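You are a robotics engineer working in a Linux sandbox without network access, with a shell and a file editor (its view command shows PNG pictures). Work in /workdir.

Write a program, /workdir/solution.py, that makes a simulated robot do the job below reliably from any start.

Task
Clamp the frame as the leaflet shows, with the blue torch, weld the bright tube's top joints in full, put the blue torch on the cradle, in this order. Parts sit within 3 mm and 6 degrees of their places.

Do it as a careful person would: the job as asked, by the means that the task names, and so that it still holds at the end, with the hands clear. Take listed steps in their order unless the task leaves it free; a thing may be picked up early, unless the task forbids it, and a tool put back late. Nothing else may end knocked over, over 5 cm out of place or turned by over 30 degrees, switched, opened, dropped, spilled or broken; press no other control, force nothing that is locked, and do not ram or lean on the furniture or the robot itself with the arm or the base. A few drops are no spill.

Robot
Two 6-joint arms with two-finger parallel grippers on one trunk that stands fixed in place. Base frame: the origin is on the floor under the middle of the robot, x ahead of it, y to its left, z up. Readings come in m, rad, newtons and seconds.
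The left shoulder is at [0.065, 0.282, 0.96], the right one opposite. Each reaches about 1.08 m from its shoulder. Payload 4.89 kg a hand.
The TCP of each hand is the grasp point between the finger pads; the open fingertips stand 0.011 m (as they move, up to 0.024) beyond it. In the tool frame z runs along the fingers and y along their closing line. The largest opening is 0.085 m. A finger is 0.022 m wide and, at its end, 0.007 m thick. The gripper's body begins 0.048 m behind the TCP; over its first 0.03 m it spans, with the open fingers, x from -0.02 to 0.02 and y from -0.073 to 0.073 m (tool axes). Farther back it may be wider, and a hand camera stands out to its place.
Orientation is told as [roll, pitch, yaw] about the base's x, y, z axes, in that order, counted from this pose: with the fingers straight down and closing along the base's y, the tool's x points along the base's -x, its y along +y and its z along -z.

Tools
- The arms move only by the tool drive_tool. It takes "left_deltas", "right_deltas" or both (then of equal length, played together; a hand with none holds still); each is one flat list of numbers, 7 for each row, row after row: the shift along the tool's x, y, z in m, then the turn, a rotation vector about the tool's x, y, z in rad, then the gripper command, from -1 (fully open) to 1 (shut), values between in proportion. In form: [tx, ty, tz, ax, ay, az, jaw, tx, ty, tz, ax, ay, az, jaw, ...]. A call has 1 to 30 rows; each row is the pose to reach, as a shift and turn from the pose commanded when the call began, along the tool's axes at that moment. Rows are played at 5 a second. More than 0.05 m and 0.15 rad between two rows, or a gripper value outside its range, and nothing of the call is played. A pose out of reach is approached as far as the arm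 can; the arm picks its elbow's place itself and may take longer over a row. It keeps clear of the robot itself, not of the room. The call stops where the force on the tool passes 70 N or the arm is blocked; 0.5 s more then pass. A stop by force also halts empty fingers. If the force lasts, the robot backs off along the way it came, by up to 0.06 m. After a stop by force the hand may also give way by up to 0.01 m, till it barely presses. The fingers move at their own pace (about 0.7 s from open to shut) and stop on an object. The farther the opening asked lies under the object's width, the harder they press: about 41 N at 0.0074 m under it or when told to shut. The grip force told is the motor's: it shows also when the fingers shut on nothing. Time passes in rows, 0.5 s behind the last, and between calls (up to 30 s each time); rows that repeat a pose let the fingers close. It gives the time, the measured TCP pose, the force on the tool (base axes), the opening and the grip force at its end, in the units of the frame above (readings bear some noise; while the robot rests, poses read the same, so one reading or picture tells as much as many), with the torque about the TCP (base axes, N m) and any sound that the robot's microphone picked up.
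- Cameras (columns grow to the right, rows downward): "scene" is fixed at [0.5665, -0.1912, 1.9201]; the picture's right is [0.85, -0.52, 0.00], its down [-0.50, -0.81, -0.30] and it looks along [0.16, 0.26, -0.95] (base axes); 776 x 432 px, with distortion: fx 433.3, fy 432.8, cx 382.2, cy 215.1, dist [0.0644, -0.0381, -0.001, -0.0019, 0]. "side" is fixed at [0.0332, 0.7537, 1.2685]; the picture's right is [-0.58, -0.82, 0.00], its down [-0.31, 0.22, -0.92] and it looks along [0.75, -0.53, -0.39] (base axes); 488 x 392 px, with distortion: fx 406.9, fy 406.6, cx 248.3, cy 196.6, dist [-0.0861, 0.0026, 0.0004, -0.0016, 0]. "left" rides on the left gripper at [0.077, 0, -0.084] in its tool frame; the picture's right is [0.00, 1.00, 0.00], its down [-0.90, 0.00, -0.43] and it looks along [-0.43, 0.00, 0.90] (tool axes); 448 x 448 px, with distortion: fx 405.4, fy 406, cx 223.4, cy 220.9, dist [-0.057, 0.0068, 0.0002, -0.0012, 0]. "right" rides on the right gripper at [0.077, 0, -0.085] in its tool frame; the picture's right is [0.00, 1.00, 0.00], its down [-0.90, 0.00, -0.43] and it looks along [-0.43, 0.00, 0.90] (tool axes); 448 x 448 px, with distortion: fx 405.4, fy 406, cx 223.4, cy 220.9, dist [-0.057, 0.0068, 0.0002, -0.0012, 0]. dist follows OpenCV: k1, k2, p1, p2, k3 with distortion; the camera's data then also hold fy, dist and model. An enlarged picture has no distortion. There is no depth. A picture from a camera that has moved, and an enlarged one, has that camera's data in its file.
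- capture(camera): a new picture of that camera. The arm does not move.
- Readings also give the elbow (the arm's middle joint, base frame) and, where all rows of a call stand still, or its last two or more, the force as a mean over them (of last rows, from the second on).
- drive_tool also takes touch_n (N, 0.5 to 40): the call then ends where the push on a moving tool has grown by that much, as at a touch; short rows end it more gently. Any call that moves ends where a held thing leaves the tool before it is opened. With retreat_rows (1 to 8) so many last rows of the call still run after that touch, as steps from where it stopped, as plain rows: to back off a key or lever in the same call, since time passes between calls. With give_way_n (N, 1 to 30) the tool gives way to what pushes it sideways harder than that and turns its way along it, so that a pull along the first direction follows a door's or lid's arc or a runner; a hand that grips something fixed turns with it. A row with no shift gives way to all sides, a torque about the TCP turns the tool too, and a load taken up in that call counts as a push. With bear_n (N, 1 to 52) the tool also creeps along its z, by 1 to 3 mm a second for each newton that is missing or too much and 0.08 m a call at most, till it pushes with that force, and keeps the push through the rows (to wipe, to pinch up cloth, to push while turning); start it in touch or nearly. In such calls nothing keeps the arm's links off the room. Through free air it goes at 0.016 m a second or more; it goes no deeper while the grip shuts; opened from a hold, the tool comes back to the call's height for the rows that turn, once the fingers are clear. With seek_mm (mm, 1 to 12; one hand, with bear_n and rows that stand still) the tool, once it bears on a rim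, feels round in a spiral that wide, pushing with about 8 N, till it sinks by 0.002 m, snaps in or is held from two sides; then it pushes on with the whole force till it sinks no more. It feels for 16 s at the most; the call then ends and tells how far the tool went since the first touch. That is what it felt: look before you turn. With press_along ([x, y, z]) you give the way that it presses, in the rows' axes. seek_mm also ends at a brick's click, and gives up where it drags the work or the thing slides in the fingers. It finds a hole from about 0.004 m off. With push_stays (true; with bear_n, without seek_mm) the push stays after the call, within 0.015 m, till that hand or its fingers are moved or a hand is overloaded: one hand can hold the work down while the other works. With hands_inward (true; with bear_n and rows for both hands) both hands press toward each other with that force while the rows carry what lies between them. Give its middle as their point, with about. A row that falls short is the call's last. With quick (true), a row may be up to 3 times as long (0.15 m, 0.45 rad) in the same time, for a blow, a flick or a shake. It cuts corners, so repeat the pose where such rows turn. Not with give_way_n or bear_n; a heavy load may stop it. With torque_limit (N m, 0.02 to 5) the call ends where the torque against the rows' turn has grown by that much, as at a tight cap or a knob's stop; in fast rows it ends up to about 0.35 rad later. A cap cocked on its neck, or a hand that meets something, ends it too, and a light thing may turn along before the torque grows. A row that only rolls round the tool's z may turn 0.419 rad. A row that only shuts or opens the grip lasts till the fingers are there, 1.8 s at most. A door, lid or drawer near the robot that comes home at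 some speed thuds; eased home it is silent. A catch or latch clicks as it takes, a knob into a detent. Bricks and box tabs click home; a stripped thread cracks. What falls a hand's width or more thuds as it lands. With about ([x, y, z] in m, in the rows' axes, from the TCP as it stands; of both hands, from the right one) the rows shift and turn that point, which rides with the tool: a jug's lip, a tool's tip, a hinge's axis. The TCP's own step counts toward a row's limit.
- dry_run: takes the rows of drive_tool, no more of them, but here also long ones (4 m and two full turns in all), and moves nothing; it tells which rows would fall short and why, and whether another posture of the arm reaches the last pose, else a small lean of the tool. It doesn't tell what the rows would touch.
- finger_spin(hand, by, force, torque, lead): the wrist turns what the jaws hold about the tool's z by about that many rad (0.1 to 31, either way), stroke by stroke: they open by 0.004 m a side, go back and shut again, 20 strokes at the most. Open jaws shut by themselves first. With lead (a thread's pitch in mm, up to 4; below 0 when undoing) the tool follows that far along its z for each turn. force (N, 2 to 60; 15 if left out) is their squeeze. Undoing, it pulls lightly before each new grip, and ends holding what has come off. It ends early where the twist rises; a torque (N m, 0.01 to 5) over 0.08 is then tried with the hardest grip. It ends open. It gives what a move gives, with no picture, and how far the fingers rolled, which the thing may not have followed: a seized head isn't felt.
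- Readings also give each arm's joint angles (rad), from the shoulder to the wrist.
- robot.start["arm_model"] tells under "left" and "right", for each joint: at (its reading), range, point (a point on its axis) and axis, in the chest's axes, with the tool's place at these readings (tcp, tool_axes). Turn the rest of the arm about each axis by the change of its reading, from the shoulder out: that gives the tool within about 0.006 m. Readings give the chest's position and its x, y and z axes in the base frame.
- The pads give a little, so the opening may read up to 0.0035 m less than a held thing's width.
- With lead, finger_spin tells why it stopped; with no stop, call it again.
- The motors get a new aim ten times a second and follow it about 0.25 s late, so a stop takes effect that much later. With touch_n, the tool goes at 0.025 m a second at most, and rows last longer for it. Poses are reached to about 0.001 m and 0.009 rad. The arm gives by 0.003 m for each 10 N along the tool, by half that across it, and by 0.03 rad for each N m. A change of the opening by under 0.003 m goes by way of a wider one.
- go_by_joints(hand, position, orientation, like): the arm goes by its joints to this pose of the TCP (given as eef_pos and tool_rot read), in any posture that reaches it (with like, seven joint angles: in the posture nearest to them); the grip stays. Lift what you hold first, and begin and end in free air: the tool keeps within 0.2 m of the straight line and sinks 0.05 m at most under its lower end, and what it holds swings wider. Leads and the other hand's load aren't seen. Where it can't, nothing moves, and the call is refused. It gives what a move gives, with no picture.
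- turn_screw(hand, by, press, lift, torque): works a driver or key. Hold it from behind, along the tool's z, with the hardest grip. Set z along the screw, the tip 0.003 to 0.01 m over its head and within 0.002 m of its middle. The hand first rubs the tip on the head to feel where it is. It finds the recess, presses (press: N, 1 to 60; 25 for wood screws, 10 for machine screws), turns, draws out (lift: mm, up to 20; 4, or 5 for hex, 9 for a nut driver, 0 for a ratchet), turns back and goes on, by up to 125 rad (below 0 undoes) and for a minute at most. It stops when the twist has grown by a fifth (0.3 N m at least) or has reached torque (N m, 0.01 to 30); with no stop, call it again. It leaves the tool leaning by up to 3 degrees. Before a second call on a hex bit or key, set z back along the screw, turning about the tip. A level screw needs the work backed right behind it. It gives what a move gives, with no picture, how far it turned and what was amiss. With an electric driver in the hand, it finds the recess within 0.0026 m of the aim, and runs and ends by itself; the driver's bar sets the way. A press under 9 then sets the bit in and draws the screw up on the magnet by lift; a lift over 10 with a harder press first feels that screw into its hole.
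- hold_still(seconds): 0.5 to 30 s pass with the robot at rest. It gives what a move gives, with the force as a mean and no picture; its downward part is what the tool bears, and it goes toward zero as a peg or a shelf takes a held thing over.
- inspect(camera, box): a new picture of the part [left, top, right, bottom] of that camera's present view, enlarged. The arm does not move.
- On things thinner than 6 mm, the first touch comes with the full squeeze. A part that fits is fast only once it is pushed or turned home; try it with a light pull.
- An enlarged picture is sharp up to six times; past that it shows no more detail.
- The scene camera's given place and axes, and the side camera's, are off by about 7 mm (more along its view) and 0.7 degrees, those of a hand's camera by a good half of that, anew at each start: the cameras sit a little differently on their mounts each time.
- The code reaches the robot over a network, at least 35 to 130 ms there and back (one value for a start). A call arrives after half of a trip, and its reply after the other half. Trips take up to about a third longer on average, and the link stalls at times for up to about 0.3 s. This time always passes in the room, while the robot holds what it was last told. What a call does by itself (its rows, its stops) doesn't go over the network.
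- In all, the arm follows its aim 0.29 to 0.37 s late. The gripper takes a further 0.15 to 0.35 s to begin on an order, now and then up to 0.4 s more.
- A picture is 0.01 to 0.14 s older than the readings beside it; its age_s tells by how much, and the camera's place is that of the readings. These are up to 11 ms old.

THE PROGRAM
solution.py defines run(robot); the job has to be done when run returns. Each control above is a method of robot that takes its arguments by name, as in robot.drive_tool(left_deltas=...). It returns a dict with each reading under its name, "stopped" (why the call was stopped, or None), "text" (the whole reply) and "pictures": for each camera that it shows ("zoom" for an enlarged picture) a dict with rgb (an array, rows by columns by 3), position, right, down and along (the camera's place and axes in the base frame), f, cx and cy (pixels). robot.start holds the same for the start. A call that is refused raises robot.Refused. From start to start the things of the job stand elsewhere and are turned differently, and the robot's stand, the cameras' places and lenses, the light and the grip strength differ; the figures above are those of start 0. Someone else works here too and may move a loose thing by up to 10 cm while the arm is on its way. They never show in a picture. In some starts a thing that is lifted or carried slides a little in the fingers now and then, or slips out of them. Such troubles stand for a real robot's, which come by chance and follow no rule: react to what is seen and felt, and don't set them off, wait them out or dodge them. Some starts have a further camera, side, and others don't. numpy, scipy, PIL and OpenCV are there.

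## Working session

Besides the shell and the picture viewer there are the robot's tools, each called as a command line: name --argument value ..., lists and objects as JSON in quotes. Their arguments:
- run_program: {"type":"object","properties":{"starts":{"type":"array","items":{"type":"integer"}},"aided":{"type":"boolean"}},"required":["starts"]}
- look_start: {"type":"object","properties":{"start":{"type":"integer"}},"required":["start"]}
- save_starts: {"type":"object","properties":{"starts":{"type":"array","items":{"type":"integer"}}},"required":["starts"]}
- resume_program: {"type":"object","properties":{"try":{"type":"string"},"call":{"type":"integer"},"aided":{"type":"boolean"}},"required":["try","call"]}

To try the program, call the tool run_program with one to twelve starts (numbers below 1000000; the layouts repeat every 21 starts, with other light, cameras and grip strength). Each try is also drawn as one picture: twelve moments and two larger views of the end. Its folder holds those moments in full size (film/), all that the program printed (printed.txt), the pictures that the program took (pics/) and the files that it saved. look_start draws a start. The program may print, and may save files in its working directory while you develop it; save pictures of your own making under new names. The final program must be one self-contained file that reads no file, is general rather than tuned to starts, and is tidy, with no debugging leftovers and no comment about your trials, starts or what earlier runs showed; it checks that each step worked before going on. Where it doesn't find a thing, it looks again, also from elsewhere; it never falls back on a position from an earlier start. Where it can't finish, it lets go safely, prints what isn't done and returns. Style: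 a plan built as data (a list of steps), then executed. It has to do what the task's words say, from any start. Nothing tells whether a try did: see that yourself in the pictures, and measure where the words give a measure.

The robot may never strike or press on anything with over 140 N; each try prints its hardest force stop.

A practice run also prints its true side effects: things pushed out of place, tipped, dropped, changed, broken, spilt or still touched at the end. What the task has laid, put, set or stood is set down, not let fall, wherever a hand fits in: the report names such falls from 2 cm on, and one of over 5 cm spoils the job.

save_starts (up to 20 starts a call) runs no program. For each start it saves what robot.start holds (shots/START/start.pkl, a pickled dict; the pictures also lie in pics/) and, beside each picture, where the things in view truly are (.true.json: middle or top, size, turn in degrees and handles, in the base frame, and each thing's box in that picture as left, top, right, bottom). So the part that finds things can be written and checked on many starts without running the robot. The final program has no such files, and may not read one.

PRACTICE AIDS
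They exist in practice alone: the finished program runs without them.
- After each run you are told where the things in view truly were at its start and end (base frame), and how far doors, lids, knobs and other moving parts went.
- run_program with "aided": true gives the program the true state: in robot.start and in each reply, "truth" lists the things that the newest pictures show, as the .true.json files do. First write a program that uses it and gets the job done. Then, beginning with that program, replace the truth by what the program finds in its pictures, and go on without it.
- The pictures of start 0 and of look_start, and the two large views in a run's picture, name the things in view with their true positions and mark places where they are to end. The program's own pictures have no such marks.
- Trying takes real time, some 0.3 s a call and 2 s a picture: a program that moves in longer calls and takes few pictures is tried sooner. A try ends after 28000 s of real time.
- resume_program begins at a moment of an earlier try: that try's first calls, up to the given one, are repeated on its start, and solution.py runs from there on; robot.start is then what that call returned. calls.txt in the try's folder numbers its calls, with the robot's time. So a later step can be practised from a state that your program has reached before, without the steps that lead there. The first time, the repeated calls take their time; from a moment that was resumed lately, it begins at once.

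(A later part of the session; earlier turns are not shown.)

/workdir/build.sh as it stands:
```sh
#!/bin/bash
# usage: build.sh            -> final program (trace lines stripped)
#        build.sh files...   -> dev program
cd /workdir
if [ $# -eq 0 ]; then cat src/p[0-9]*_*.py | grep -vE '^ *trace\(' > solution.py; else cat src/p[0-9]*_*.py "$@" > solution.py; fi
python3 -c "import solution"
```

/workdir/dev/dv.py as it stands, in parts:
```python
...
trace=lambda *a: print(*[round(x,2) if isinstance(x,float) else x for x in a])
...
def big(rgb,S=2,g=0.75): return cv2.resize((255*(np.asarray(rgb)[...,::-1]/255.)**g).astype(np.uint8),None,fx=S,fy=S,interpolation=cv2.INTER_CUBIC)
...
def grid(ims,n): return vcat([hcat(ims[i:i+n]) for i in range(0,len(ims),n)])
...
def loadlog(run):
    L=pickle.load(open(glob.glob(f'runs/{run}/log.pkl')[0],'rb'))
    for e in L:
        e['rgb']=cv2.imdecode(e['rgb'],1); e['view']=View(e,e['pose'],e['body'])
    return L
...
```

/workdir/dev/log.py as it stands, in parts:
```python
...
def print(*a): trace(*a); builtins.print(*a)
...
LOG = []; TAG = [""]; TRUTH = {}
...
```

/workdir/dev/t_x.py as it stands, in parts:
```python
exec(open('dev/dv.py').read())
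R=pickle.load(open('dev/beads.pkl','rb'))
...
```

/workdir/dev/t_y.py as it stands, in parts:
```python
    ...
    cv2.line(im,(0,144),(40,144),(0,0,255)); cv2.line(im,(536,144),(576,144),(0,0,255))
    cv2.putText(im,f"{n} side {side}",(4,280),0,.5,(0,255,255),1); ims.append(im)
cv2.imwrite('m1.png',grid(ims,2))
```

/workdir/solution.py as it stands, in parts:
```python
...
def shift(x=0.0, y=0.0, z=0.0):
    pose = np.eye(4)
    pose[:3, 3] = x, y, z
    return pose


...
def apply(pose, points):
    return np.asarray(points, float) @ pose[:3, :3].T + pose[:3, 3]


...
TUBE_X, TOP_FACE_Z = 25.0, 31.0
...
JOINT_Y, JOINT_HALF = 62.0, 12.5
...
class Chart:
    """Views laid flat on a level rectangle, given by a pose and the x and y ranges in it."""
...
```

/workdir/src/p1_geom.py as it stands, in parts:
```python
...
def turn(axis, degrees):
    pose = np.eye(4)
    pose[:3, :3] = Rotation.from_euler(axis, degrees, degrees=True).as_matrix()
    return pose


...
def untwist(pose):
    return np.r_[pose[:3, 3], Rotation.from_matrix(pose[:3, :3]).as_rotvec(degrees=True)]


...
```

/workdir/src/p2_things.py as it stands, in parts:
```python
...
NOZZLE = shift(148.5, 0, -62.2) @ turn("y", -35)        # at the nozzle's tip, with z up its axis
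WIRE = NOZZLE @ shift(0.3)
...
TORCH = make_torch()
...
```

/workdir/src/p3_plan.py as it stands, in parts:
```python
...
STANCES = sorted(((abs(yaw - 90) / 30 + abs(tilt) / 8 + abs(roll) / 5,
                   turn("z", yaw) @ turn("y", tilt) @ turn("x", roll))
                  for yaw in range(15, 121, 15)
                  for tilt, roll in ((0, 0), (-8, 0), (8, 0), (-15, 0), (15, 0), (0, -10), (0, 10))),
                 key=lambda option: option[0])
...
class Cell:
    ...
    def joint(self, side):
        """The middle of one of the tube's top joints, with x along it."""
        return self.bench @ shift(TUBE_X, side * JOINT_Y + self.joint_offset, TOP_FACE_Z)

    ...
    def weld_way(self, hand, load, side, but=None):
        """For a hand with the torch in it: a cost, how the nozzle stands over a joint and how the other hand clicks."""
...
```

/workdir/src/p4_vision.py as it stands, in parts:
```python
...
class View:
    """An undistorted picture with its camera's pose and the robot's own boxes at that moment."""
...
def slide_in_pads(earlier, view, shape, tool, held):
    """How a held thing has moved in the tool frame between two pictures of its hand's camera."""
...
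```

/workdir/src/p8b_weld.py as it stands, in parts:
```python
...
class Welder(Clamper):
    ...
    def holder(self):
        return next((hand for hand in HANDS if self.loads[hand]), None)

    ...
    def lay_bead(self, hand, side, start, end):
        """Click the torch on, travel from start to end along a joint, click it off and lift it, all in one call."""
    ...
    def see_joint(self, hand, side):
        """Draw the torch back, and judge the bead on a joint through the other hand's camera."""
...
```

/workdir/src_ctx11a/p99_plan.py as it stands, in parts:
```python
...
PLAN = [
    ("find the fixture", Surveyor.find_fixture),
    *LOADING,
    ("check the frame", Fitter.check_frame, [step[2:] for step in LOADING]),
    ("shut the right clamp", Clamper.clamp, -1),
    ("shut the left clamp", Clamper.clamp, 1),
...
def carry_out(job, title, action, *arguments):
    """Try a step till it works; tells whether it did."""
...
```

View /workdir/m1.png

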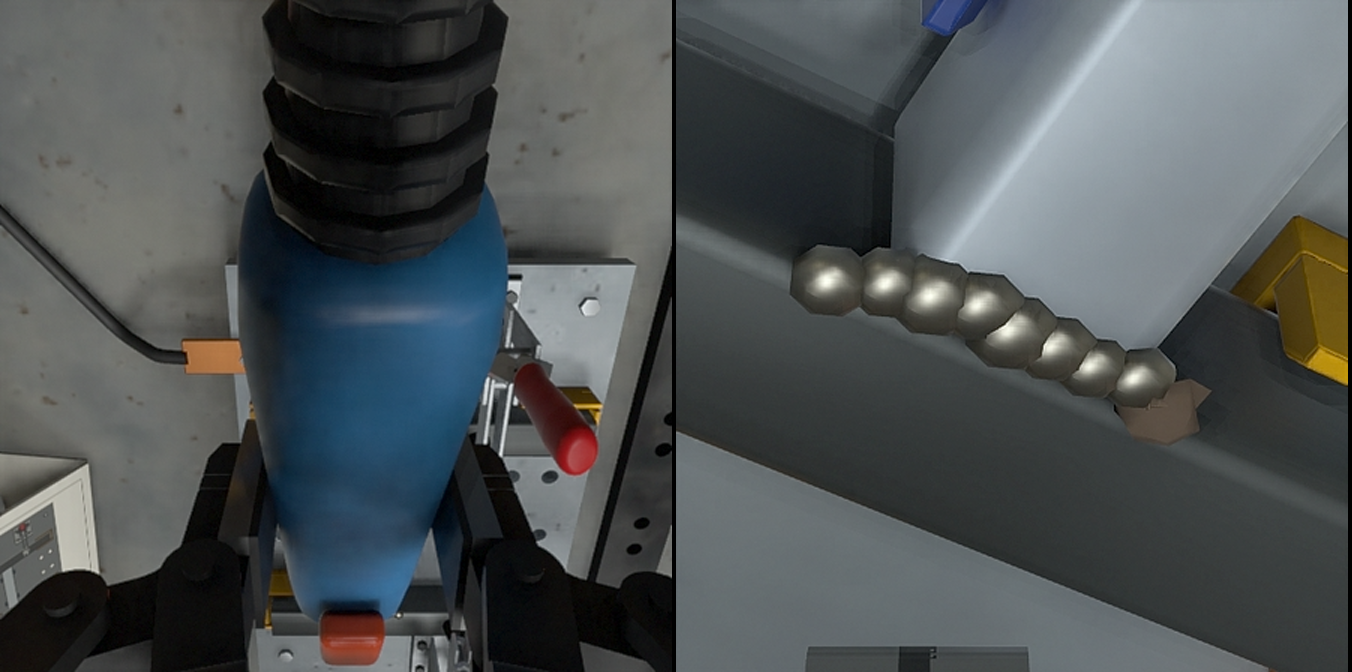

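```bash
cd /workdir && ls runs | tail -n +80 | tr '\n' ' '; ls dev; for r in 014 015 016 017 018 019 020 021 028 029 030 031; do echo "--- $r"; d=$(ls -d runs/${r}_*); sed -n '/^def experiment/,$p' $d/solution.py | head -24 | cut -c1-200 | sed '/^import\|^$/,$d'; done 2>/dev/null | head -150
```

```text
033_start63 034_start63 035_start63 036_start63 037_start71 037_start72 037_start74 037_start75 037_start76 037_start77 037_start78 037_start79 037_start80 037_start81 037_start84 037_start85 038_start86 038_start87 038_start88 038_start89 038_start90 038_start91 038_start92 038_start93 038_start94 038_start95 038_start96 038_start97 a1.py
a2.py
a3.py
a4.py
a5.py
a6.py
barcases.pkl
beads.pkl
c1.py
c2.py
dry_rows.pkl
dv.py
e1.py
e2.py
e3.py
e4.py
e5.py
e6.py
e7.py
e8.py
e9.py
ed.py
exp.py
lib0.py
log.py
main.py
meas.py
mkresume.py
obs9.pkl
resume.py
t1.py
t_bar.py
t_bar2.py
t_bead.py
t_beads.py
t_cal.py
t_ch.py
t_dbg.py
t_dry.py
t_dry2.py
t_ex.py
t_lf.py
t_lv.py
t_nz.py
t_ov.py
t_par.py
t_plan.py
t_plan2.py
t_prof.py
t_show.py
t_slid.py
t_slide.py
t_sv.py
t_tm.py
t_topt.py
t_topt2.py
t_tq.py
t_tres.py
t_tt.py
t_w.py
t_wp.py
t_x.py
t_y.py
t_z.py
--- 014
def experiment(job):
    cell, arms = job.cell, job.arms
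    for n in (8, 9):
        mark(job, n, PLAN[n][0]); carry_out(job, *PLAN[n])
    mark(job, 10, "torch")
    torch = next(p for p in cell.loose if p.kind is TORCH)
    views = job.close_views(torch, "right")
    found = fit(views, TORCH.shape, torch.pose, cell.cradle @ CRADLE, (3, 3, 3, 2, 2, 2), torch.pose)
    trace(found.support, untwist(inv(torch.pose) @ found.pose)); torch.pose = found.pose; torch.doubt = 0.5
    T = cell.torch_transfer(torch)
    job.pick(torch, T); hand = T.hand
    r = arms.robot.hold_still(seconds=1); trace("hold", r[hand + "_ft_force"], r[hand + "_wrist_torque"], r[hand + "_opening"], untwist(T.grasp))
    mark(job, 11, "held")
    job.measure_load(hand, True)
    cost, stance, press = cell.weld_way(hand, job.loads[hand].pose, -1)
    job.park(OTHER[hand])
    job.travel(hand, cell.torch_over(-1, stance, -15, 45) @ inv(job.loads[hand].pose))
    r = arms.robot.hold_still(seconds=1); trace("hold", r[hand + "_ft_force"], r[hand + "_wrist_torque"], r[hand + "_opening"])
    job.measure_load(hand, True)
    seen = []
    for k in range(3):
        tip = apply(arms.tool(hand) @ job.loads[hand].pose @ NOZZLE, [(0, 0, -45), (0, 0, 0), (0, 0, 42)])
        if job.vantage(OTHER[hand], tip, (200, 240, 280), seen): seen.append(job.view(OTHER[hand], tip, 25))
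    mark(job, 12, "over")
--- 015
def experiment(job):
    cell, arms = job.cell, job.arms; hand, other = "right", "left"; load = job.loads[hand]
    cost, stance, press = cell.weld_way(hand, load.pose, -1)
    torch = arms.tool(hand) @ load.pose
    arms.grip(other, 0)
    job.travel(other, torch @ shift(z=25) @ press)
    job.view(other); job.view(hand)
    arms.glide(other, [torch @ shift(z=4) @ press], 5)
    job.view(other); job.view(hand)
    mark(job, 13, "ready")
    t0 = arms.tool(hand)
    def step(d):
        arms.drive({other: [torch @ shift(z=d) @ press] * 3}); R = torch[:3, :3].T
        trace(d, apply(inv(torch) @ arms.tool(other) @ inv(press), (0, 0, 0)), R @ arms.force(other), R @ arms.force(hand), "tip", apply(arms.tool(hand) @ load.pose, NOZZLE[:3, 3]) - apply(torch, NOZZ
    for d in (2, 0, -2, -4, -6, -8, -10, 6): 
        step(d)
        if d in (-4, -10, 6): job.view(hand)
    job.view(other); job.view("scene", apply(torch, [(0, 0, 0), NOZZLE[:3, 3]]), 30)
    arms.robot.hold_still(seconds=2)
    for d in (-10, 6): step(d)
    job.view(hand)
--- 016
def experiment(job):
    cell, arms = job.cell, job.arms; hand, other = "right", "left"; load = job.loads[hand]
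    for side, opts in PASSES:
        cost, stance, press = cell.weld_way(hand, load.pose, side)
        job.park(other); job.travel(hand, cell.torch_over(side, stance, -15, 30) @ inv(load.pose))
        job.measure_load(hand, True)
        job.weld_pass(hand, side, stance, press, **opts); job.view(hand)
        job.park(other); job.travel(hand, shift(-30, -150, 40) @ arms.aims[hand])
        look_joint(job, other, side)
    job.park(other, hand)
    job.view("scene", job.in_bench([(0, -70, 31), (50, 70, 31)]), 5)
    look_joint(job, other, -1)
PASSES = [(-1, {}), (1, dict(step=2.4))]
--- 017
def experiment(job):
    cell, arms = job.cell, job.arms; hand, other = "right", "left"; load = job.loads[hand]
    for side, opts in PASSES:
        cost, stance, press = cell.weld_way(hand, load.pose, side)
        job.park(other); job.travel(hand, cell.torch_over(side, stance, -15, 30) @ inv(load.pose))
        job.measure_load(hand, True)
        job.weld_pass(hand, side, stance, press, **opts); job.view(hand)
        job.park(other); job.travel(hand, shift(-30, -150, 40) @ arms.aims[hand])
        look_joint(job, other, side)
    job.park(other, hand)
    job.view("scene", job.in_bench([(0, -70, 31), (50, 70, 31)]), 5)
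    look_joint(job, other, -1)
PASSES = [(-1, {}), (1, dict(step=2.4))]
--- 018
def experiment(job):
    cell, arms = job.cell, job.arms; hand, other = "right", "left"; load = job.loads[hand]
    for side, opts in PASSES:
        cost, stance, press = cell.weld_way(hand, load.pose, side)
        job.park(other); job.travel(hand, cell.torch_over(side, stance, -15, 30) @ inv(load.pose))
        job.measure_load(hand, True)
        job.weld_pass(hand, side, stance, press, **opts); job.view(hand)
        job.park(other); job.travel(hand, shift(-30, -150, 40) @ arms.aims[hand])
        look_joint(job, other, side)
    job.park(other); job.travel(hand, shift(0, -150, 0) @ arms.aims[hand])
    job.view("scene", job.in_bench([(0, -70, 31), (50, 70, 31)]), 5)
    look_joint(job, other, -1)
OFF_AIM = 1.0
PASSES = [(-1, {}), (1, dict(step=2.4))]
--- 019
--- 020
def experiment(job):
    hand = job.holder()
    odd_pass(job, hand, 1, -14.4 + 1.2 * np.arange(29), np.clip(10 + 0.8 * np.arange(29), 0, 30))
    odd_pass(job, hand, -1, -14 + 0.35 * np.arange(31), [12.5] * 31)
    odd_pass(job, hand, -1, 0 + 1.2 * np.arange(16), [8.5] * 16)
    odd_pass(job, hand, 1, -14.4 + 1.2 * np.arange(29), [12.5] * 29)
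--- 021
def experiment(job):
    cell, arms = job.cell, job.arms; hand = job.holder(); other = OTHER[hand]
    stance, press, look = job.take_aim(hand, -1)
    torch = shift(z=60) @ cell.torch_over(-1, stance, -JOINT_HALF, AIMING_HEIGHT)
    up = straight(shift(z=-60) @ torch, torch, 10)
    arms.drive(job.both_rows(hand, press, up + [torch] * 2, [CLEAR] * (len(up) + 2))); look = job.view(hand)
    def rows(fingers):
        arms.drive({hand: [torch @ inv(job.loads[hand].pose)] * len(fingers), other: [torch @ shift(z=f) @ press for f in fingers]})
    def state(tag):
        T = arms.tool(hand) @ job.loads[hand].pose
        trace(tag, "clicks", arms.clicks, "finger", (inv(T) @ arms.tool(other) @ inv(press))[:3, 3], "F", arms.force(other) @ torch[:3, :3], "nozzle", untwist(inv(torch @ NOZZLE) @ T @ NOZZLE))
    rows([15, 5, -3, -3]); state("touch")
    for deep in (2, 3):
        for depth in (-8, -9, -10, -11, -12, -13):
            before = arms.clicks
            rows([2, 2, -3] + [depth] * deep + [-3, 2, 2]); state(f"dyn {deep} {depth}")
            if arms.clicks > before and arms.clicks % 2 == 0: break
    for depth in (-12, -14, -16, -18, -20, -23):
        rows([-3, depth, depth, depth, depth]); state(f"static {depth}")
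        rows([-3, 10, 25, 25]); state("   free"); job.has_slid(hand, look)
    job.switch_off(hand, press)
--- 028
--- 029
--- 030
--- 031
def experiment(job):
    S=D["S"]; c=job.cell; c.bench,c.leaflet,c.cradle=S["bench"],S["leaflet"],S["cradle"]; c.loose=[Part(KINDS[k],p,d) for k,p,d in S["loose"]]
    def lever(tag):
        job.view("scene",c.bench[None,:3,3]+np.array([[0,100,0],[0,250,100],[0,-250,100]]),60)
        print(tag,[(t["name"],{k:v for k,v in t.items() if k not in ("name","centre","box","size","handles")}) for t in job.arms.robot.truth if "left fixture" in t["name"]])
    job.park(*HANDS); job.arms.grip("left",42.7); lever("parked")
    for n in (79,80,81):
        if n==81: job.arms.grip("left",41)
        job.travel("left",D["tools"][D["ns"].index(n)]); print(n,job.arms.force("left")); lever(n)
    part=min((p for p in c.loose if p.kind is BEAM),key=lambda p:norm(p.centre-job.arms.aims["left"][:3,3]))
    job.examine(part); lever("examined")
    t=c.next_transfer(part,part.pose,c.bench@shift(0,-75,18.5)); job.pick(part,t); lever("picked")
    job.hover(t.hand,t.target); lever("hover"); job.measure_load(t.hand,True); lever("measured")
    job.park(*HANDS); lever("parked")
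```

```bash
cd /workdir && sed -n '/^def odd_pass/,/^def experiment/p' runs/020_start0/solution.py | cut -c1-220; cut -c1-200 runs/020_start0/trace.txt | grep -v "off aim\|load\|nozzle" | head -40; cat > dev/t_w.py <<'EOF'
exec(open('dev/dv.py').read())
L=loadlog('020_start0'); ims=[]
for n,e in enumerate(L):
    if e['points'] is not None and e['camera']=='left':
        c=apply(inv(e['bench']),np.mean(e['points'],0))
        if abs(c[2]-31)<3:
            side=int(np.sign(c[1])); ch=Chart([e['view']],e['bench']@shift(TUBE_X,side*JOINT_Y,TOP_FACE_Z+.5),(-24,24),(-12,12),0.1)
            im=big(ch.image,1,.8); cv2.putText(im,f"{n} side {side}",(4,230),0,.5,(0,255,255),1); ims.append(im)
cv2.imwrite('m1.png',grid(ims,3))
EOF
timeout 200 python3 dev/t_w.py
```

```text
def odd_pass(job, hand, side, places, heights):
    cell, arms = job.cell, job.arms
    stance, press, look = job.take_aim(hand, side)
    n = len(places) - 4
    torches = [cell.torch_over(side, stance, *p) for p in zip(places, heights)]
    click = [TOUCHING, PRESSED, PRESSED, TOUCHING]
    descent = straight(cell.torch_over(side, stance, -JOINT_HALF, AIMING_HEIGHT), torches[0], 6)
    arms.drive(job.both_rows(hand, press, descent + torches[:1] * 2, [CLEAR] * (len(descent) + 2)))
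    job.has_slid(hand, look)
    arms.drive(job.both_rows(hand, press, torches[:1] * 6, np.linspace(CLEAR, TOUCHING, 6)))
    arms.drive(job.both_rows(hand, press, torches[1:], (click + [2] * (n - 4) + click)[1:]))
    arms.drive(job.both_rows(hand, press, [shift(z=z) @ torches[-1] for z in (10, 20, 30)], [10, 20, 25]))
    job.has_slid(hand, look); job.switch_off(hand, press)
    job.see_joint(hand, side)
def experiment(job):
  slid 0 81 810 805
   [drive_tool t=762.9] heard: click, click
  slid 0 91 759 768
  bead 1 [] 7
  slid 0 58 1274 1294
   [drive_tool t=830.8] heard: click, click
  slid 0 63 987 1018
  bead -1 [(np.float64(-1.25), np.float64(11.75))] 15
  slid 0 65 1528 1549
   [drive_tool t=898.8] heard: click, click
  slid 0 37 441 468
  bead -1 [] 23
  slid 0 106 1871 1957
   [drive_tool t=968.0] heard: click, click
  slid 2 144 1469 1605
  bead 1 [] 31
```

View /workdir/m1.png

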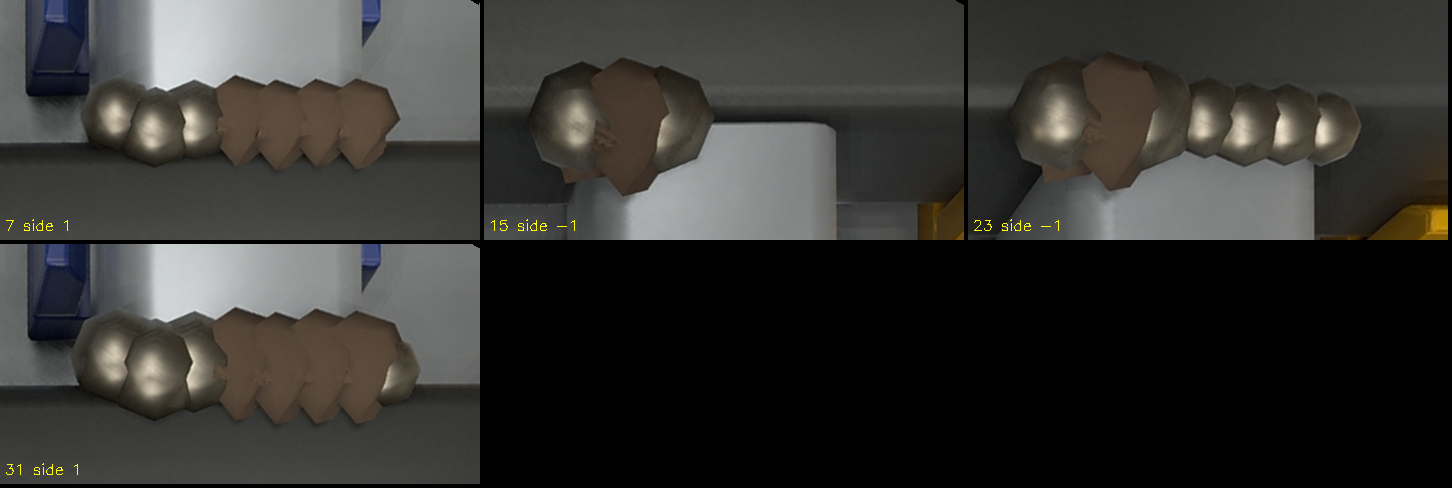

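```bash
cd /workdir && cat > dev/t_w.py <<'EOF'
exec(open('dev/dv.py').read())
import re
for d in sorted(glob.glob('runs/038_*')):
    T=open(d+'/trace.txt').read(); L=pickle.load(open(d+'/log.pkl','rb'))
    for n in map(int,re.findall(r'  passed \d+ (\d+)',T)):
        V=[]
        for k in (n-1,n):
            e=dict(L[k]); e['rgb']=cv2.imdecode(e['rgb'],1); V.append(View(e,e['pose'],e['body']))
        e=L[n]; held=e['loads']['right'][1]
        s=slide_in_pads(V[0],V[1],TORCH.shape,e['tools']['right'],held)
        J=inv(e['bench']); nz=apply(J,(e['tools']['right']@held@NOZZLE)[:3,3])
        print(d[9:],n,untwist(inv(held@NOZZLE)@s@held@NOZZLE),'nozzle',nz,'grasp',untwist(inv(held)),'open',round(e['openings']['right'],1))
EOF
timeout 500 python3 dev/t_w.py; sed -n '300,320p' runs/038_start95/trace.txt | cut -c1-200; grep "fixture\|finger\|dyn\|static\|touch" runs/021_start0/trace.txt | cut -c1-200
```

```text
start86 135 [-0.6  0.3 -0.5  0.1  0.2  0. ] nozzle [45.8 59.4 72.6] grasp [-27.3   0.6  11.7 168.8  -0.4  58.6] open 34.4
start86 143 [ 1.1  0.3  0.6  0.1 -0.4  0. ] nozzle [ 48.8 -63.1  73.7] grasp [-26.8   0.5  11.7 169.4  -0.8  58.3] open 34.4
start87 116 [ 0. -0.  0. -0.  0.  0.] nozzle [38.6 63.4 72.3] grasp [-25.   -0.   10.3   0.2 150.3  -0.2] open 34.1
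start87 124 [-0.4 -0.2 -0.3 -0.   0.2 -0. ] nozzle [ 48.3 -64.6  71.9] grasp [-26.    0.5   9.8   0.3 150.3   0. ] open 34.1
start88 167 [ 0.3 -0.1  0.3  0.  -0.1 -0. ] nozzle [46.2 58.4 70.4] grasp [-14.7   0.    8.6  -0.4 150.3  -0.1] open 33.9
start88 175 [-0.1 -0.1 -0.1 -0.1  0.   0. ] nozzle [ 47.6 -63.5  73.4] grasp [-14.3   0.1   8.7  -0.1 150.6  -0. ] open 33.9
start89 111 [-0.1  0.3 -0.3  0.1  0.   0. ] nozzle [45.9 58.5 72.2] grasp [ -27.7   -1.6    6.7 -168.4   -0.4  -61.6] open 34.1
start89 119 [ 1.1  0.5  0.5  0.2 -0.5 -0. ] nozzle [ 47.  -64.   73.2] grasp [ -27.4   -0.6    7.7 -168.5   -0.1  -61.2] open 34.1
start90 124 [-1.5  0.3 -1.   0.1  0.6 -0. ] nozzle [45.1 59.5 72. ] grasp [-26.7   0.3   9.8 169.1  -0.8  61.3] open 34.1
start90 132 [ 1.8  0.1  0.9  0.  -0.7  0. ] nozzle [ 47.8 -64.4  74. ] grasp [ -26.9   -0.5    9.1 -169.1    0.5  -60.9] open 34.1
start91 111 [-0.3 -0.  -0.2 -0.   0.1 -0. ] nozzle [45.2 58.2 71.5] grasp [-25.5  -0.2   9.1  -0.4 150.1  -1. ] open 34.1
start91 119 [ 0.1 -0.1  0.1 -0.  -0.   0. ] nozzle [ 46.7 -65.   72.3] grasp [-25.6  -0.7   8.7  -0.3 149.7   0.4] open 34.1
start92 114 [-0.   0.3 -0.2  0.1 -0.   0.1] nozzle [46.3 57.4 71.4] grasp [-27.2  -0.3   9.6 169.3   0.2  60.6] open 33.8
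start92 122 [-0.2  0.   0.1  0.   0.1  0. ] nozzle [ 46.2 -63.8  74.7] grasp [ -26.7   -0.5    9.4 -168.9   -0.1  -60.7] open 33.8
start93 125 [-0.3  0.3 -0.3  0.1  0.1  0. ] nozzle [43.2 60.  72.2] grasp [ -27.6   -0.9    9.8 -169.     0.9  -61.1] open 34.1
start93 133 [ 1.   0.3  0.5  0.1 -0.4 -0. ] nozzle [ 46.9 -64.   72.8] grasp [ -27.3   -0.2   10.4 -169.2    0.9  -60.4] open 34.1
start94 113 [ 0.3  0.2 -0.1  0.1 -0.2  0.1] nozzle [44.3 58.1 71.8] grasp [ -27.3    0.4    9.7 -169.     0.5  -61.4] open 34.0
start94 121 [ 1.5  0.2  0.8  0.1 -0.6  0. ] nozzle [ 47.2 -64.3  73.6] grasp [ -27.3    0.1    9.9 -169.3    0.7  -60.9] open 34.0
start95 177 [-0.3 -0.1 -0.2 -0.1  0.1 -0. ] nozzle [46.7 58.4 74.1] grasp [-26.6  -0.   10.9   0.1 150.   -0. ] open 34.2
start95 185 [ 0.4 -0.   0.2 -0.  -0.1  0. ] nozzle [ 48.6 -69.6  72.4] grasp [-25.8  -0.3  11.9   0.  153.2   0.7] open 34.2
start96 121 [-0.3  0.  -0.2  0.   0.1 -0. ] nozzle [43.9 58.7 71.3] grasp [-25.8   0.    9.    0.3 150.3  -0.8] open 33.9
start96 129 [-5.1 -0.5 -5.5 -0.1  1.4 -0.1] nozzle [ 46.4 -63.5  76.7] grasp [-25.7   0.4   8.7   0.1 149.9  -0.2] open 33.9
start97 127 [-0.2 -0.1 -0.2 -0.   0.1 -0. ] nozzle [40.2 64.5 73.1] grasp [-25.6  -0.7   9.5   0.5 149.7   1.4] open 33.9
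start97 135 [-0.  0. -0.  0.  0. -0.] nozzle [ 47.4 -63.   73.9] grasp [-25.5  -0.1   9.5  -0.  150.3  -0. ] open 33.9
== 15 lay the torch on its cradle   call 553 view 187 t 1370 real 2377
  load 2 0.69 883 [ 0.2  -0.19 -0.05 -0.21 -0.01 -0.03] [0.12 0.21 0.09 0.42 0.06 0.23]
  above [ 0.09  0.07 -0.08] [-0.2  -0.55 32.18] [-0.2  1.  -2.6]
  lowered True [ 0.09  0.07 -0.08] [-0.4  -1.15 -0.12] [-0.1  0.  -2.4] [-0.01, 0.0, -0.06]
   unmoved torch 0.88 540 [ 0.53  0.66 -0.2   0.17  0.02 -0.26]
   examine torch 0.76 944 [ 0.74 -0.17 -0.1  -0.17  0.14 -0.02] [  80.19 -370.29   58.99]
  torch on cradle [-0.4   0.2  -0.19 -0.1   0.05 -0.11]
== end   call 576 t 1423 real 2463
touch clicks 0 finger [ 0.39 -0.36 -2.44] F [-0.55  0.67  0.71] nozzle [-0.2   0.49 -0.   -0.03 -0.07 -0.09]
dyn 2 -8 clicks 0 finger [1.14 0.81 0.37] F [0.41 0.25 0.17] nozzle [ 0.07 -0.97  1.   -0.03 -0.07 -0.09]
dyn 2 -9 clicks 0 finger [-0.3   0.68  2.07] F [-0.49  0.4   0.51] nozzle [-0.19 -0.   -0.2   0.03  0.05  0.09]
dyn 2 -10 clicks 0 finger [-0.92  0.94  2.01] F [-0.3   0.22  0.4 ] nozzle [ 0.72 -0.17 -0.9   0.03  0.05  0.09]
dyn 2 -11 clicks 1 finger [-0.12  0.18  2.03] F [-0.45  0.38  0.05] nozzle [-0.35 -0.32  0.3   0.03  0.05  0.09]
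dyn 2 -12 clicks 2 finger [0.21 0.14 1.57] F [-0.53 -0.86  0.61] nozzle [ 0.01  0.46 -0.    0.03  0.05  0.09]
dyn 3 -8 clicks 2 finger [0.85 0.33 2.26] F [-0.11  0.47  0.9 ] nozzle [-0.29  0.17  0.2   0.03  0.05  0.09]
dyn 3 -9 clicks 2 finger [-0.41 -0.82  2.59] F [-0.23  0.33 -0.41] nozzle [ 0.78 -0.99  0.71 -0.26 -0.3  -0.22]
dyn 3 -10 clicks 3 finger [ 0.79 -0.81  1.24] F [0.17 0.24 0.12] nozzle [-0.15  0.2  -0.   -0.08  0.05 -0.15]
dyn 3 -11 clicks 4 finger [0.03 0.76 1.87] F [-0.2  -0.94  0.23] nozzle [ 0.14 -0.9  -0.1  -0.08  0.05 -0.15]
static -12 clicks 5 finger [ 0.8  -0.2  -7.32] F [ 0.31 -0.06  4.25] nozzle [-2.72  0.64 -2.62  0.14  0.56 -0.02]
   free clicks 5 finger [ 0.4  -0.43 24.48] F [-0.32  0.2  -0.35] nozzle [ 1.42  0.6   1.71  0.14 -0.3   0.1 ]
static -14 clicks 6 finger [ 0.81  0.61 -8.93] F [ 0.95 -0.22  5.3 ] nozzle [-2.98  0.71 -3.51  0.26  0.51  0.11]
   free clicks 6 finger [ 0.19  0.49 24.03] F [-0.5  -0.39 -0.11] nozzle [ 0.64  0.15  0.71  0.14 -0.3   0.1 ]
static -16 clicks 7 finger [-0.3  -0.91 -9.57] F [ 1.56 -0.79  6.22] nozzle [-4.05  0.36 -4.82 -0.14  0.91  0.13]
   free clicks 7 finger [ 0.2  -0.39 23.89] F [-0.11 -0.26  0.41] nozzle [-0.41  0.16  0.1  -0.26  0.05  0.18]
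static -18 clicks 8 finger [-0.2  -0.69 -9.51] F [ 1.47 -1.16  5.91] nozzle [-4.37  0.47 -5.72  0.14  0.96 -0.07]
   free clicks 8 finger [-1.66  0.93 26.07] F [-0.85 -0.6  -0.6 ] nozzle [ 0.07 -0.7  -0.4  -0.08  0.05 -0.21]
static -20 clicks 9 finger [-0.57  0.61 -9.62] F [ 1.29 -0.76  7.37] nozzle [-5.18  0.35 -6.41  0.32  1.14 -0.17]
   free clicks 9 finger [ 0.47 -0.25 25.24] F [-0.89  1.35  0.11] nozzle [ 0.   -0.3  -0.5   0.14  0.05 -0.19]
static -23 clicks 10 finger [  1.63  -0.21 -10.02] F [ 1.99  0.71 11.53] nozzle [-7.52  0.26 -7.9   0.32  1.54 -0.29]
   free clicks 10 finger [ 0.77  0.43 25.08] F [ 0.04 -0.09  0.03] nozzle [ 0.19  0.38  0.1   0.14  0.05 -0.19]
```

```bash
cd /workdir && cat > dev/exp.py <<'EOF'


def experiment(job):
    for step in PLAN[:13]:
        if not carry_out(job, *step): return
    cell = job.cell; hand = job.holder()
    def test(side, x0, y0, slope, tilt, yaws, half=15):
        STANCES[:] = [(0, turn("z", yaw) @ turn("y", tilt)) for yaw in yaws]
        cell.joint = lambda s: cell.bench @ shift(x0, y0, TOP_FACE_Z)
        cell.torch_over = lambda s, stance, x, h: cell.joint(s) @ shift(x, slope * x) @ stance @ shift(z=h) @ inv(WIRE)
        if cell.weld_way(hand, job.loads[hand].pose, side)[1] is None: return print("unreachable", x0, y0, tilt)
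        job.passes[side] = 0
        try:
            job.lay_bead(hand, side, -half, half); job.see_joint(hand, side); print("TEST", x0, y0, tilt, len(LOG) - 1)
        except Setback as s: print(s)
    test(-1, 57, -62.0, 0.23, -8, (90, 75))
    test(1, 22, 88.0, 0.23, 0, (75, 60, 90, 45))
    test(1, 62, 88.0, 0.23, -15, (90, 75))
    test(1, 57, 62.0, -0.23, -8, (75, 90, 60))
    test(-1, 22, -88.0, -0.23, 0, (75, 60, 90))
    test(-1, 25, -75.0, 0, -8, (90,), 6)
    test(-1, 50, -75.0, 0, -8, (90,), 6)
EOF
./build.sh dev/log.py dev/main.py dev/exp.py
```

```text
(no output)
```

run_program --starts '[92,91]' --aided true

```text
start 92: the program ran to its end; ended at 896 s after 388 calls; force stops 0; side effects: small torch is still touched; picture: runs/039_start92/film.png
truly, at the start (base frame, m): yellow nest middle [0.895, 0.311, 0.756], turned -116.0 degrees; yellow nest middle [0.632, 0.117, 0.756], turned 7.0 degrees; yellow nest middle [0.705, -0.261, 0.756], turned -126.0 degrees; yellow nest middle [0.789, -0.359, 0.756], turned -6.0 degrees; dark beam middle [0.737, 0.354, 0.752], turned -175.0 degrees; dark beam middle [0.844, 0.465, 0.752], turned 143.0 degrees; bright tube middle [0.753, 0.252, 0.752], turned -178.0 degrees; blue torch middle [0.925, -0.309, 0.806], turned -90.0 degrees; cradle top [0.925, -0.32, 0.813], turned -90.0 degrees; left fixture clamp arm middle [0.817, 0.168, 0.861], turned to 80.0 degrees (shut -2.0, open 82.0); left fixture clamp lever middle [0.817, 0.263, 0.833], turned to 60.0 degrees (shut 0.0, open 60.0); right fixture clamp arm middle [0.817, -0.068, 0.861], turned to 80.0 degrees (shut -2.0, open 82.0); right fixture clamp lever middle [0.817, -0.163, 0.833], turned to 60.0 degrees (shut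 0.0, open 60.0); blue torch trigger middle [0.925, -0.29, 0.853], slid to -0.0 (shut 0.0, open 0.005)
truly, at the end (base frame, m): yellow nest middle [0.767, -0.025, 0.776], turned -90.0 degrees; yellow nest middle [0.923, 0.125, 0.776], turned 90.0 degrees; yellow nest middle [0.923, -0.025, 0.776], turned 90.0 degrees; yellow nest middle [0.767, 0.125, 0.776], turned -90.0 degrees; dark beam middle [0.844, -0.025, 0.79], turned -180.0 degrees; dark beam middle [0.845, 0.124, 0.79], turned 180.0 degrees; bright tube middle [0.87, 0.05, 0.79], turned 90.0 degrees; blue torch middle [0.882, -0.216, 0.961], turned -90.0 degrees; cradle top [0.925, -0.32, 0.813], turned -90.0 degrees; blue torch trigger middle [0.882, -0.179, 0.994], slid to -0.0 (shut 0.0, open 0.005); right fixture clamp arm middle [0.817, -0.04, 0.823], turned to 0.0 degrees (shut -2.0, open 82.0); right fixture clamp lever middle [0.817, -0.102, 0.871], turned to 0.0 degrees (shut 0.0, open 60.0); left fixture clamp arm middle [0.817, 0.14, 0.823], turned to 0.0 degrees (shut -2.0, open 82.0); left fixture clamp lever middle [0.817, 0.202, 0.871], turned to 0.0 degrees (shut 0.0, open 60.0); blue torch lead middle [0.938, -0.437, 0.837]; orange welder switch middle [1.158, -0.244, 0.88], turned to 90.0 degrees (shut 0.0, open 90.0)
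truly, parts that move: left fixture clamp arm turns from -2 (shut) to 82 (open) degrees: 80 at the start, 0 to 80 on the way, 0 at the end; left fixture clamp lever turns from 0 (shut) to 60 (open) degrees: 60 at the start, -0 to 60 on the way, 0 at the end; right fixture clamp arm turns from -2 (shut) to 82 (open) degrees: 80 at the start, 0 to 80 on the way, 0 at the end; right fixture clamp lever turns from 0 (shut) to 60 (open) degrees: 60 at the start, -0 to 60 on the way, 0 at the end; blue torch trigger slides from 0 (shut) to 5 (open) mm: -0 at the start, -0 to -0 on the way, -0 at the end; orange welder switch turns from 0 (shut) to 90 (open) degrees: 90 at the start, 90 to 90 on the way, 90 at the end; orange welder dial turns from -120 (shut) to 120 (open) degrees: -0 at the start, -0 to -0 on the way, -0 at the end
seat the far left nest: the nest has moved
TEST 57 -62.0 -8 117
unreachable 22 88.0 0
TEST 62 88.0 -15 125
TEST 57 62.0 -8 133
unreachable 22 -88.0 0
TEST 25 -75.0 -8 141
unreachable 50 -75.0 -8

start 91: the program ran to its end; ended at 776 s after 324 calls; force stops 0; side effects: small torch is still touched; picture: runs/039_start91/film.png
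truly, at the start (base frame, m): yellow nest middle [0.68, 0.191, 0.757], turned -3.0 degrees; yellow nest middle [0.753, -0.205, 0.756], turned 70.0 degrees; yellow nest middle [0.846, -0.263, 0.756], turned 6.0 degrees; yellow nest middle [0.732, -0.297, 0.756], turned 61.0 degrees; dark beam middle [0.934, 0.477, 0.752], turned 34.0 degrees; dark beam middle [0.84, 0.277, 0.752], turned -108.0 degrees; bright tube middle [0.697, 0.319, 0.752], turned -83.0 degrees; blue torch middle [0.925, -0.359, 0.806], turned -90.0 degrees; cradle top [0.925, -0.37, 0.813], turned -90.0 degrees; left fixture clamp lever middle [0.817, 0.213, 0.833], turned to 60.0 degrees (shut 0.0, open 60.0); right fixture clamp lever middle [0.817, -0.213, 0.833], turned to 60.0 degrees (shut 0.0, open 60.0); left fixture clamp arm middle [0.817, 0.118, 0.861], turned to 80.0 degrees (shut -2.0, open 82.0); right fixture clamp arm middle [0.817, -0.118, 0.861], turned to 80.0 degrees (shut -2.0, open 82.0); blue torch trigger middle [0.925, -0.34, 0.853], slid to -0.0 (shut 0.0, open 0.005)
truly, at the end (base frame, m): yellow nest middle [0.923, 0.075, 0.776], turned 90.0 degrees; yellow nest middle [0.767, -0.075, 0.776], turned -90.0 degrees; yellow nest middle [0.767, 0.075, 0.776], turned -90.0 degrees; yellow nest middle [0.923, -0.075, 0.776], turned 90.0 degrees; dark beam middle [0.845, 0.075, 0.79], turned 0.0 degrees; dark beam middle [0.844, -0.076, 0.79], turned 0.0 degrees; bright tube middle [0.87, 0.0, 0.79], turned -90.0 degrees; blue torch middle [0.883, -0.265, 0.96], turned -90.0 degrees; blue torch trigger middle [0.883, -0.228, 0.993], slid to -0.0 (shut 0.0, open 0.005); right fixture clamp arm middle [0.817, -0.09, 0.823], turned to 0.0 degrees (shut -2.0, open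 82.0); right fixture clamp lever middle [0.817, -0.152, 0.871], turned to 0.0 degrees (shut 0.0, open 60.0); left fixture clamp arm middle [0.817, 0.09, 0.823], turned to 0.0 degrees (shut -2.0, open 82.0); left fixture clamp lever middle [0.817, 0.152, 0.871], turned to 0.0 degrees (shut 0.0, open 60.0); blue torch lead middle [0.939, -0.487, 0.837]; orange welder switch middle [1.158, -0.294, 0.88], turned to 90.0 degrees (shut 0.0, open 90.0); orange welder dial middle [1.158, -0.368, 0.88], turned to -0.0 degrees (shut -120.0, open 120.0)
truly, parts that move: left fixture clamp lever turns from 0 (shut) to 60 (open) degrees: 60 at the start, -0 to 60 on the way, 0 at the end; right fixture clamp lever turns from 0 (shut) to 60 (open) degrees: 60 at the start, -0 to 60 on the way, 0 at the end; left fixture clamp arm turns from -2 (shut) to 82 (open) degrees: 80 at the start, 0 to 80 on the way, 0 at the end; right fixture clamp arm turns from -2 (shut) to 82 (open) degrees: 80 at the start, 0 to 80 on the way, 0 at the end; blue torch trigger slides from 0 (shut) to 5 (open) mm: -0 at the start, -0 to 0.1 on the way, -0 at the end; orange welder switch turns from 0 (shut) to 90 (open) degrees: 90 at the start, 90 to 90 on the way, 90 at the end; orange welder dial turns from -120 (shut) to 120 (open) degrees: -0 at the start, -0 to -0 on the way, -0 at the end
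TEST 57 -62.0 -8 106
unreachable 22 88.0 0
unreachable 62 88.0 -15
unreachable 57 62.0 -8
unreachable 22 -88.0 0
TEST 25 -75.0 -8 114
unreachable 50 -75.0 -8
```

```bash
cd /workdir && cat > dev/t_w.py <<'EOF'
exec(open('dev/dv.py').read())
import re
ims=[]
for d in sorted(glob.glob(f'runs/{sys.argv[1]}_*')):
    L=loadlog(d[5:])
    for x0,y0,tilt,n in re.findall(r'TEST (\S+) (\S+) (\S+) (\d+)',open(d+'/printed.txt').read()):
        e=L[int(n)]; ch=Chart([e['view']],e['bench']@shift(float(x0),float(y0),TOP_FACE_Z),(-24,24),(-12,16),0.1)
        im=big(ch.image,1,.8); cv2.putText(im,f"{d[9:]} {x0} {y0} tilt {tilt}",(4,270),0,.5,(0,255,255),1)
        cv2.line(im,(0,120),(30,120),(0,0,255)); cv2.line(im,(450,120),(480,120),(0,0,255)); ims.append(im)
cv2.imwrite('m1.png',grid(ims,3))
EOF
timeout 200 python3 dev/t_w.py 039
```

```text
(no output)
```

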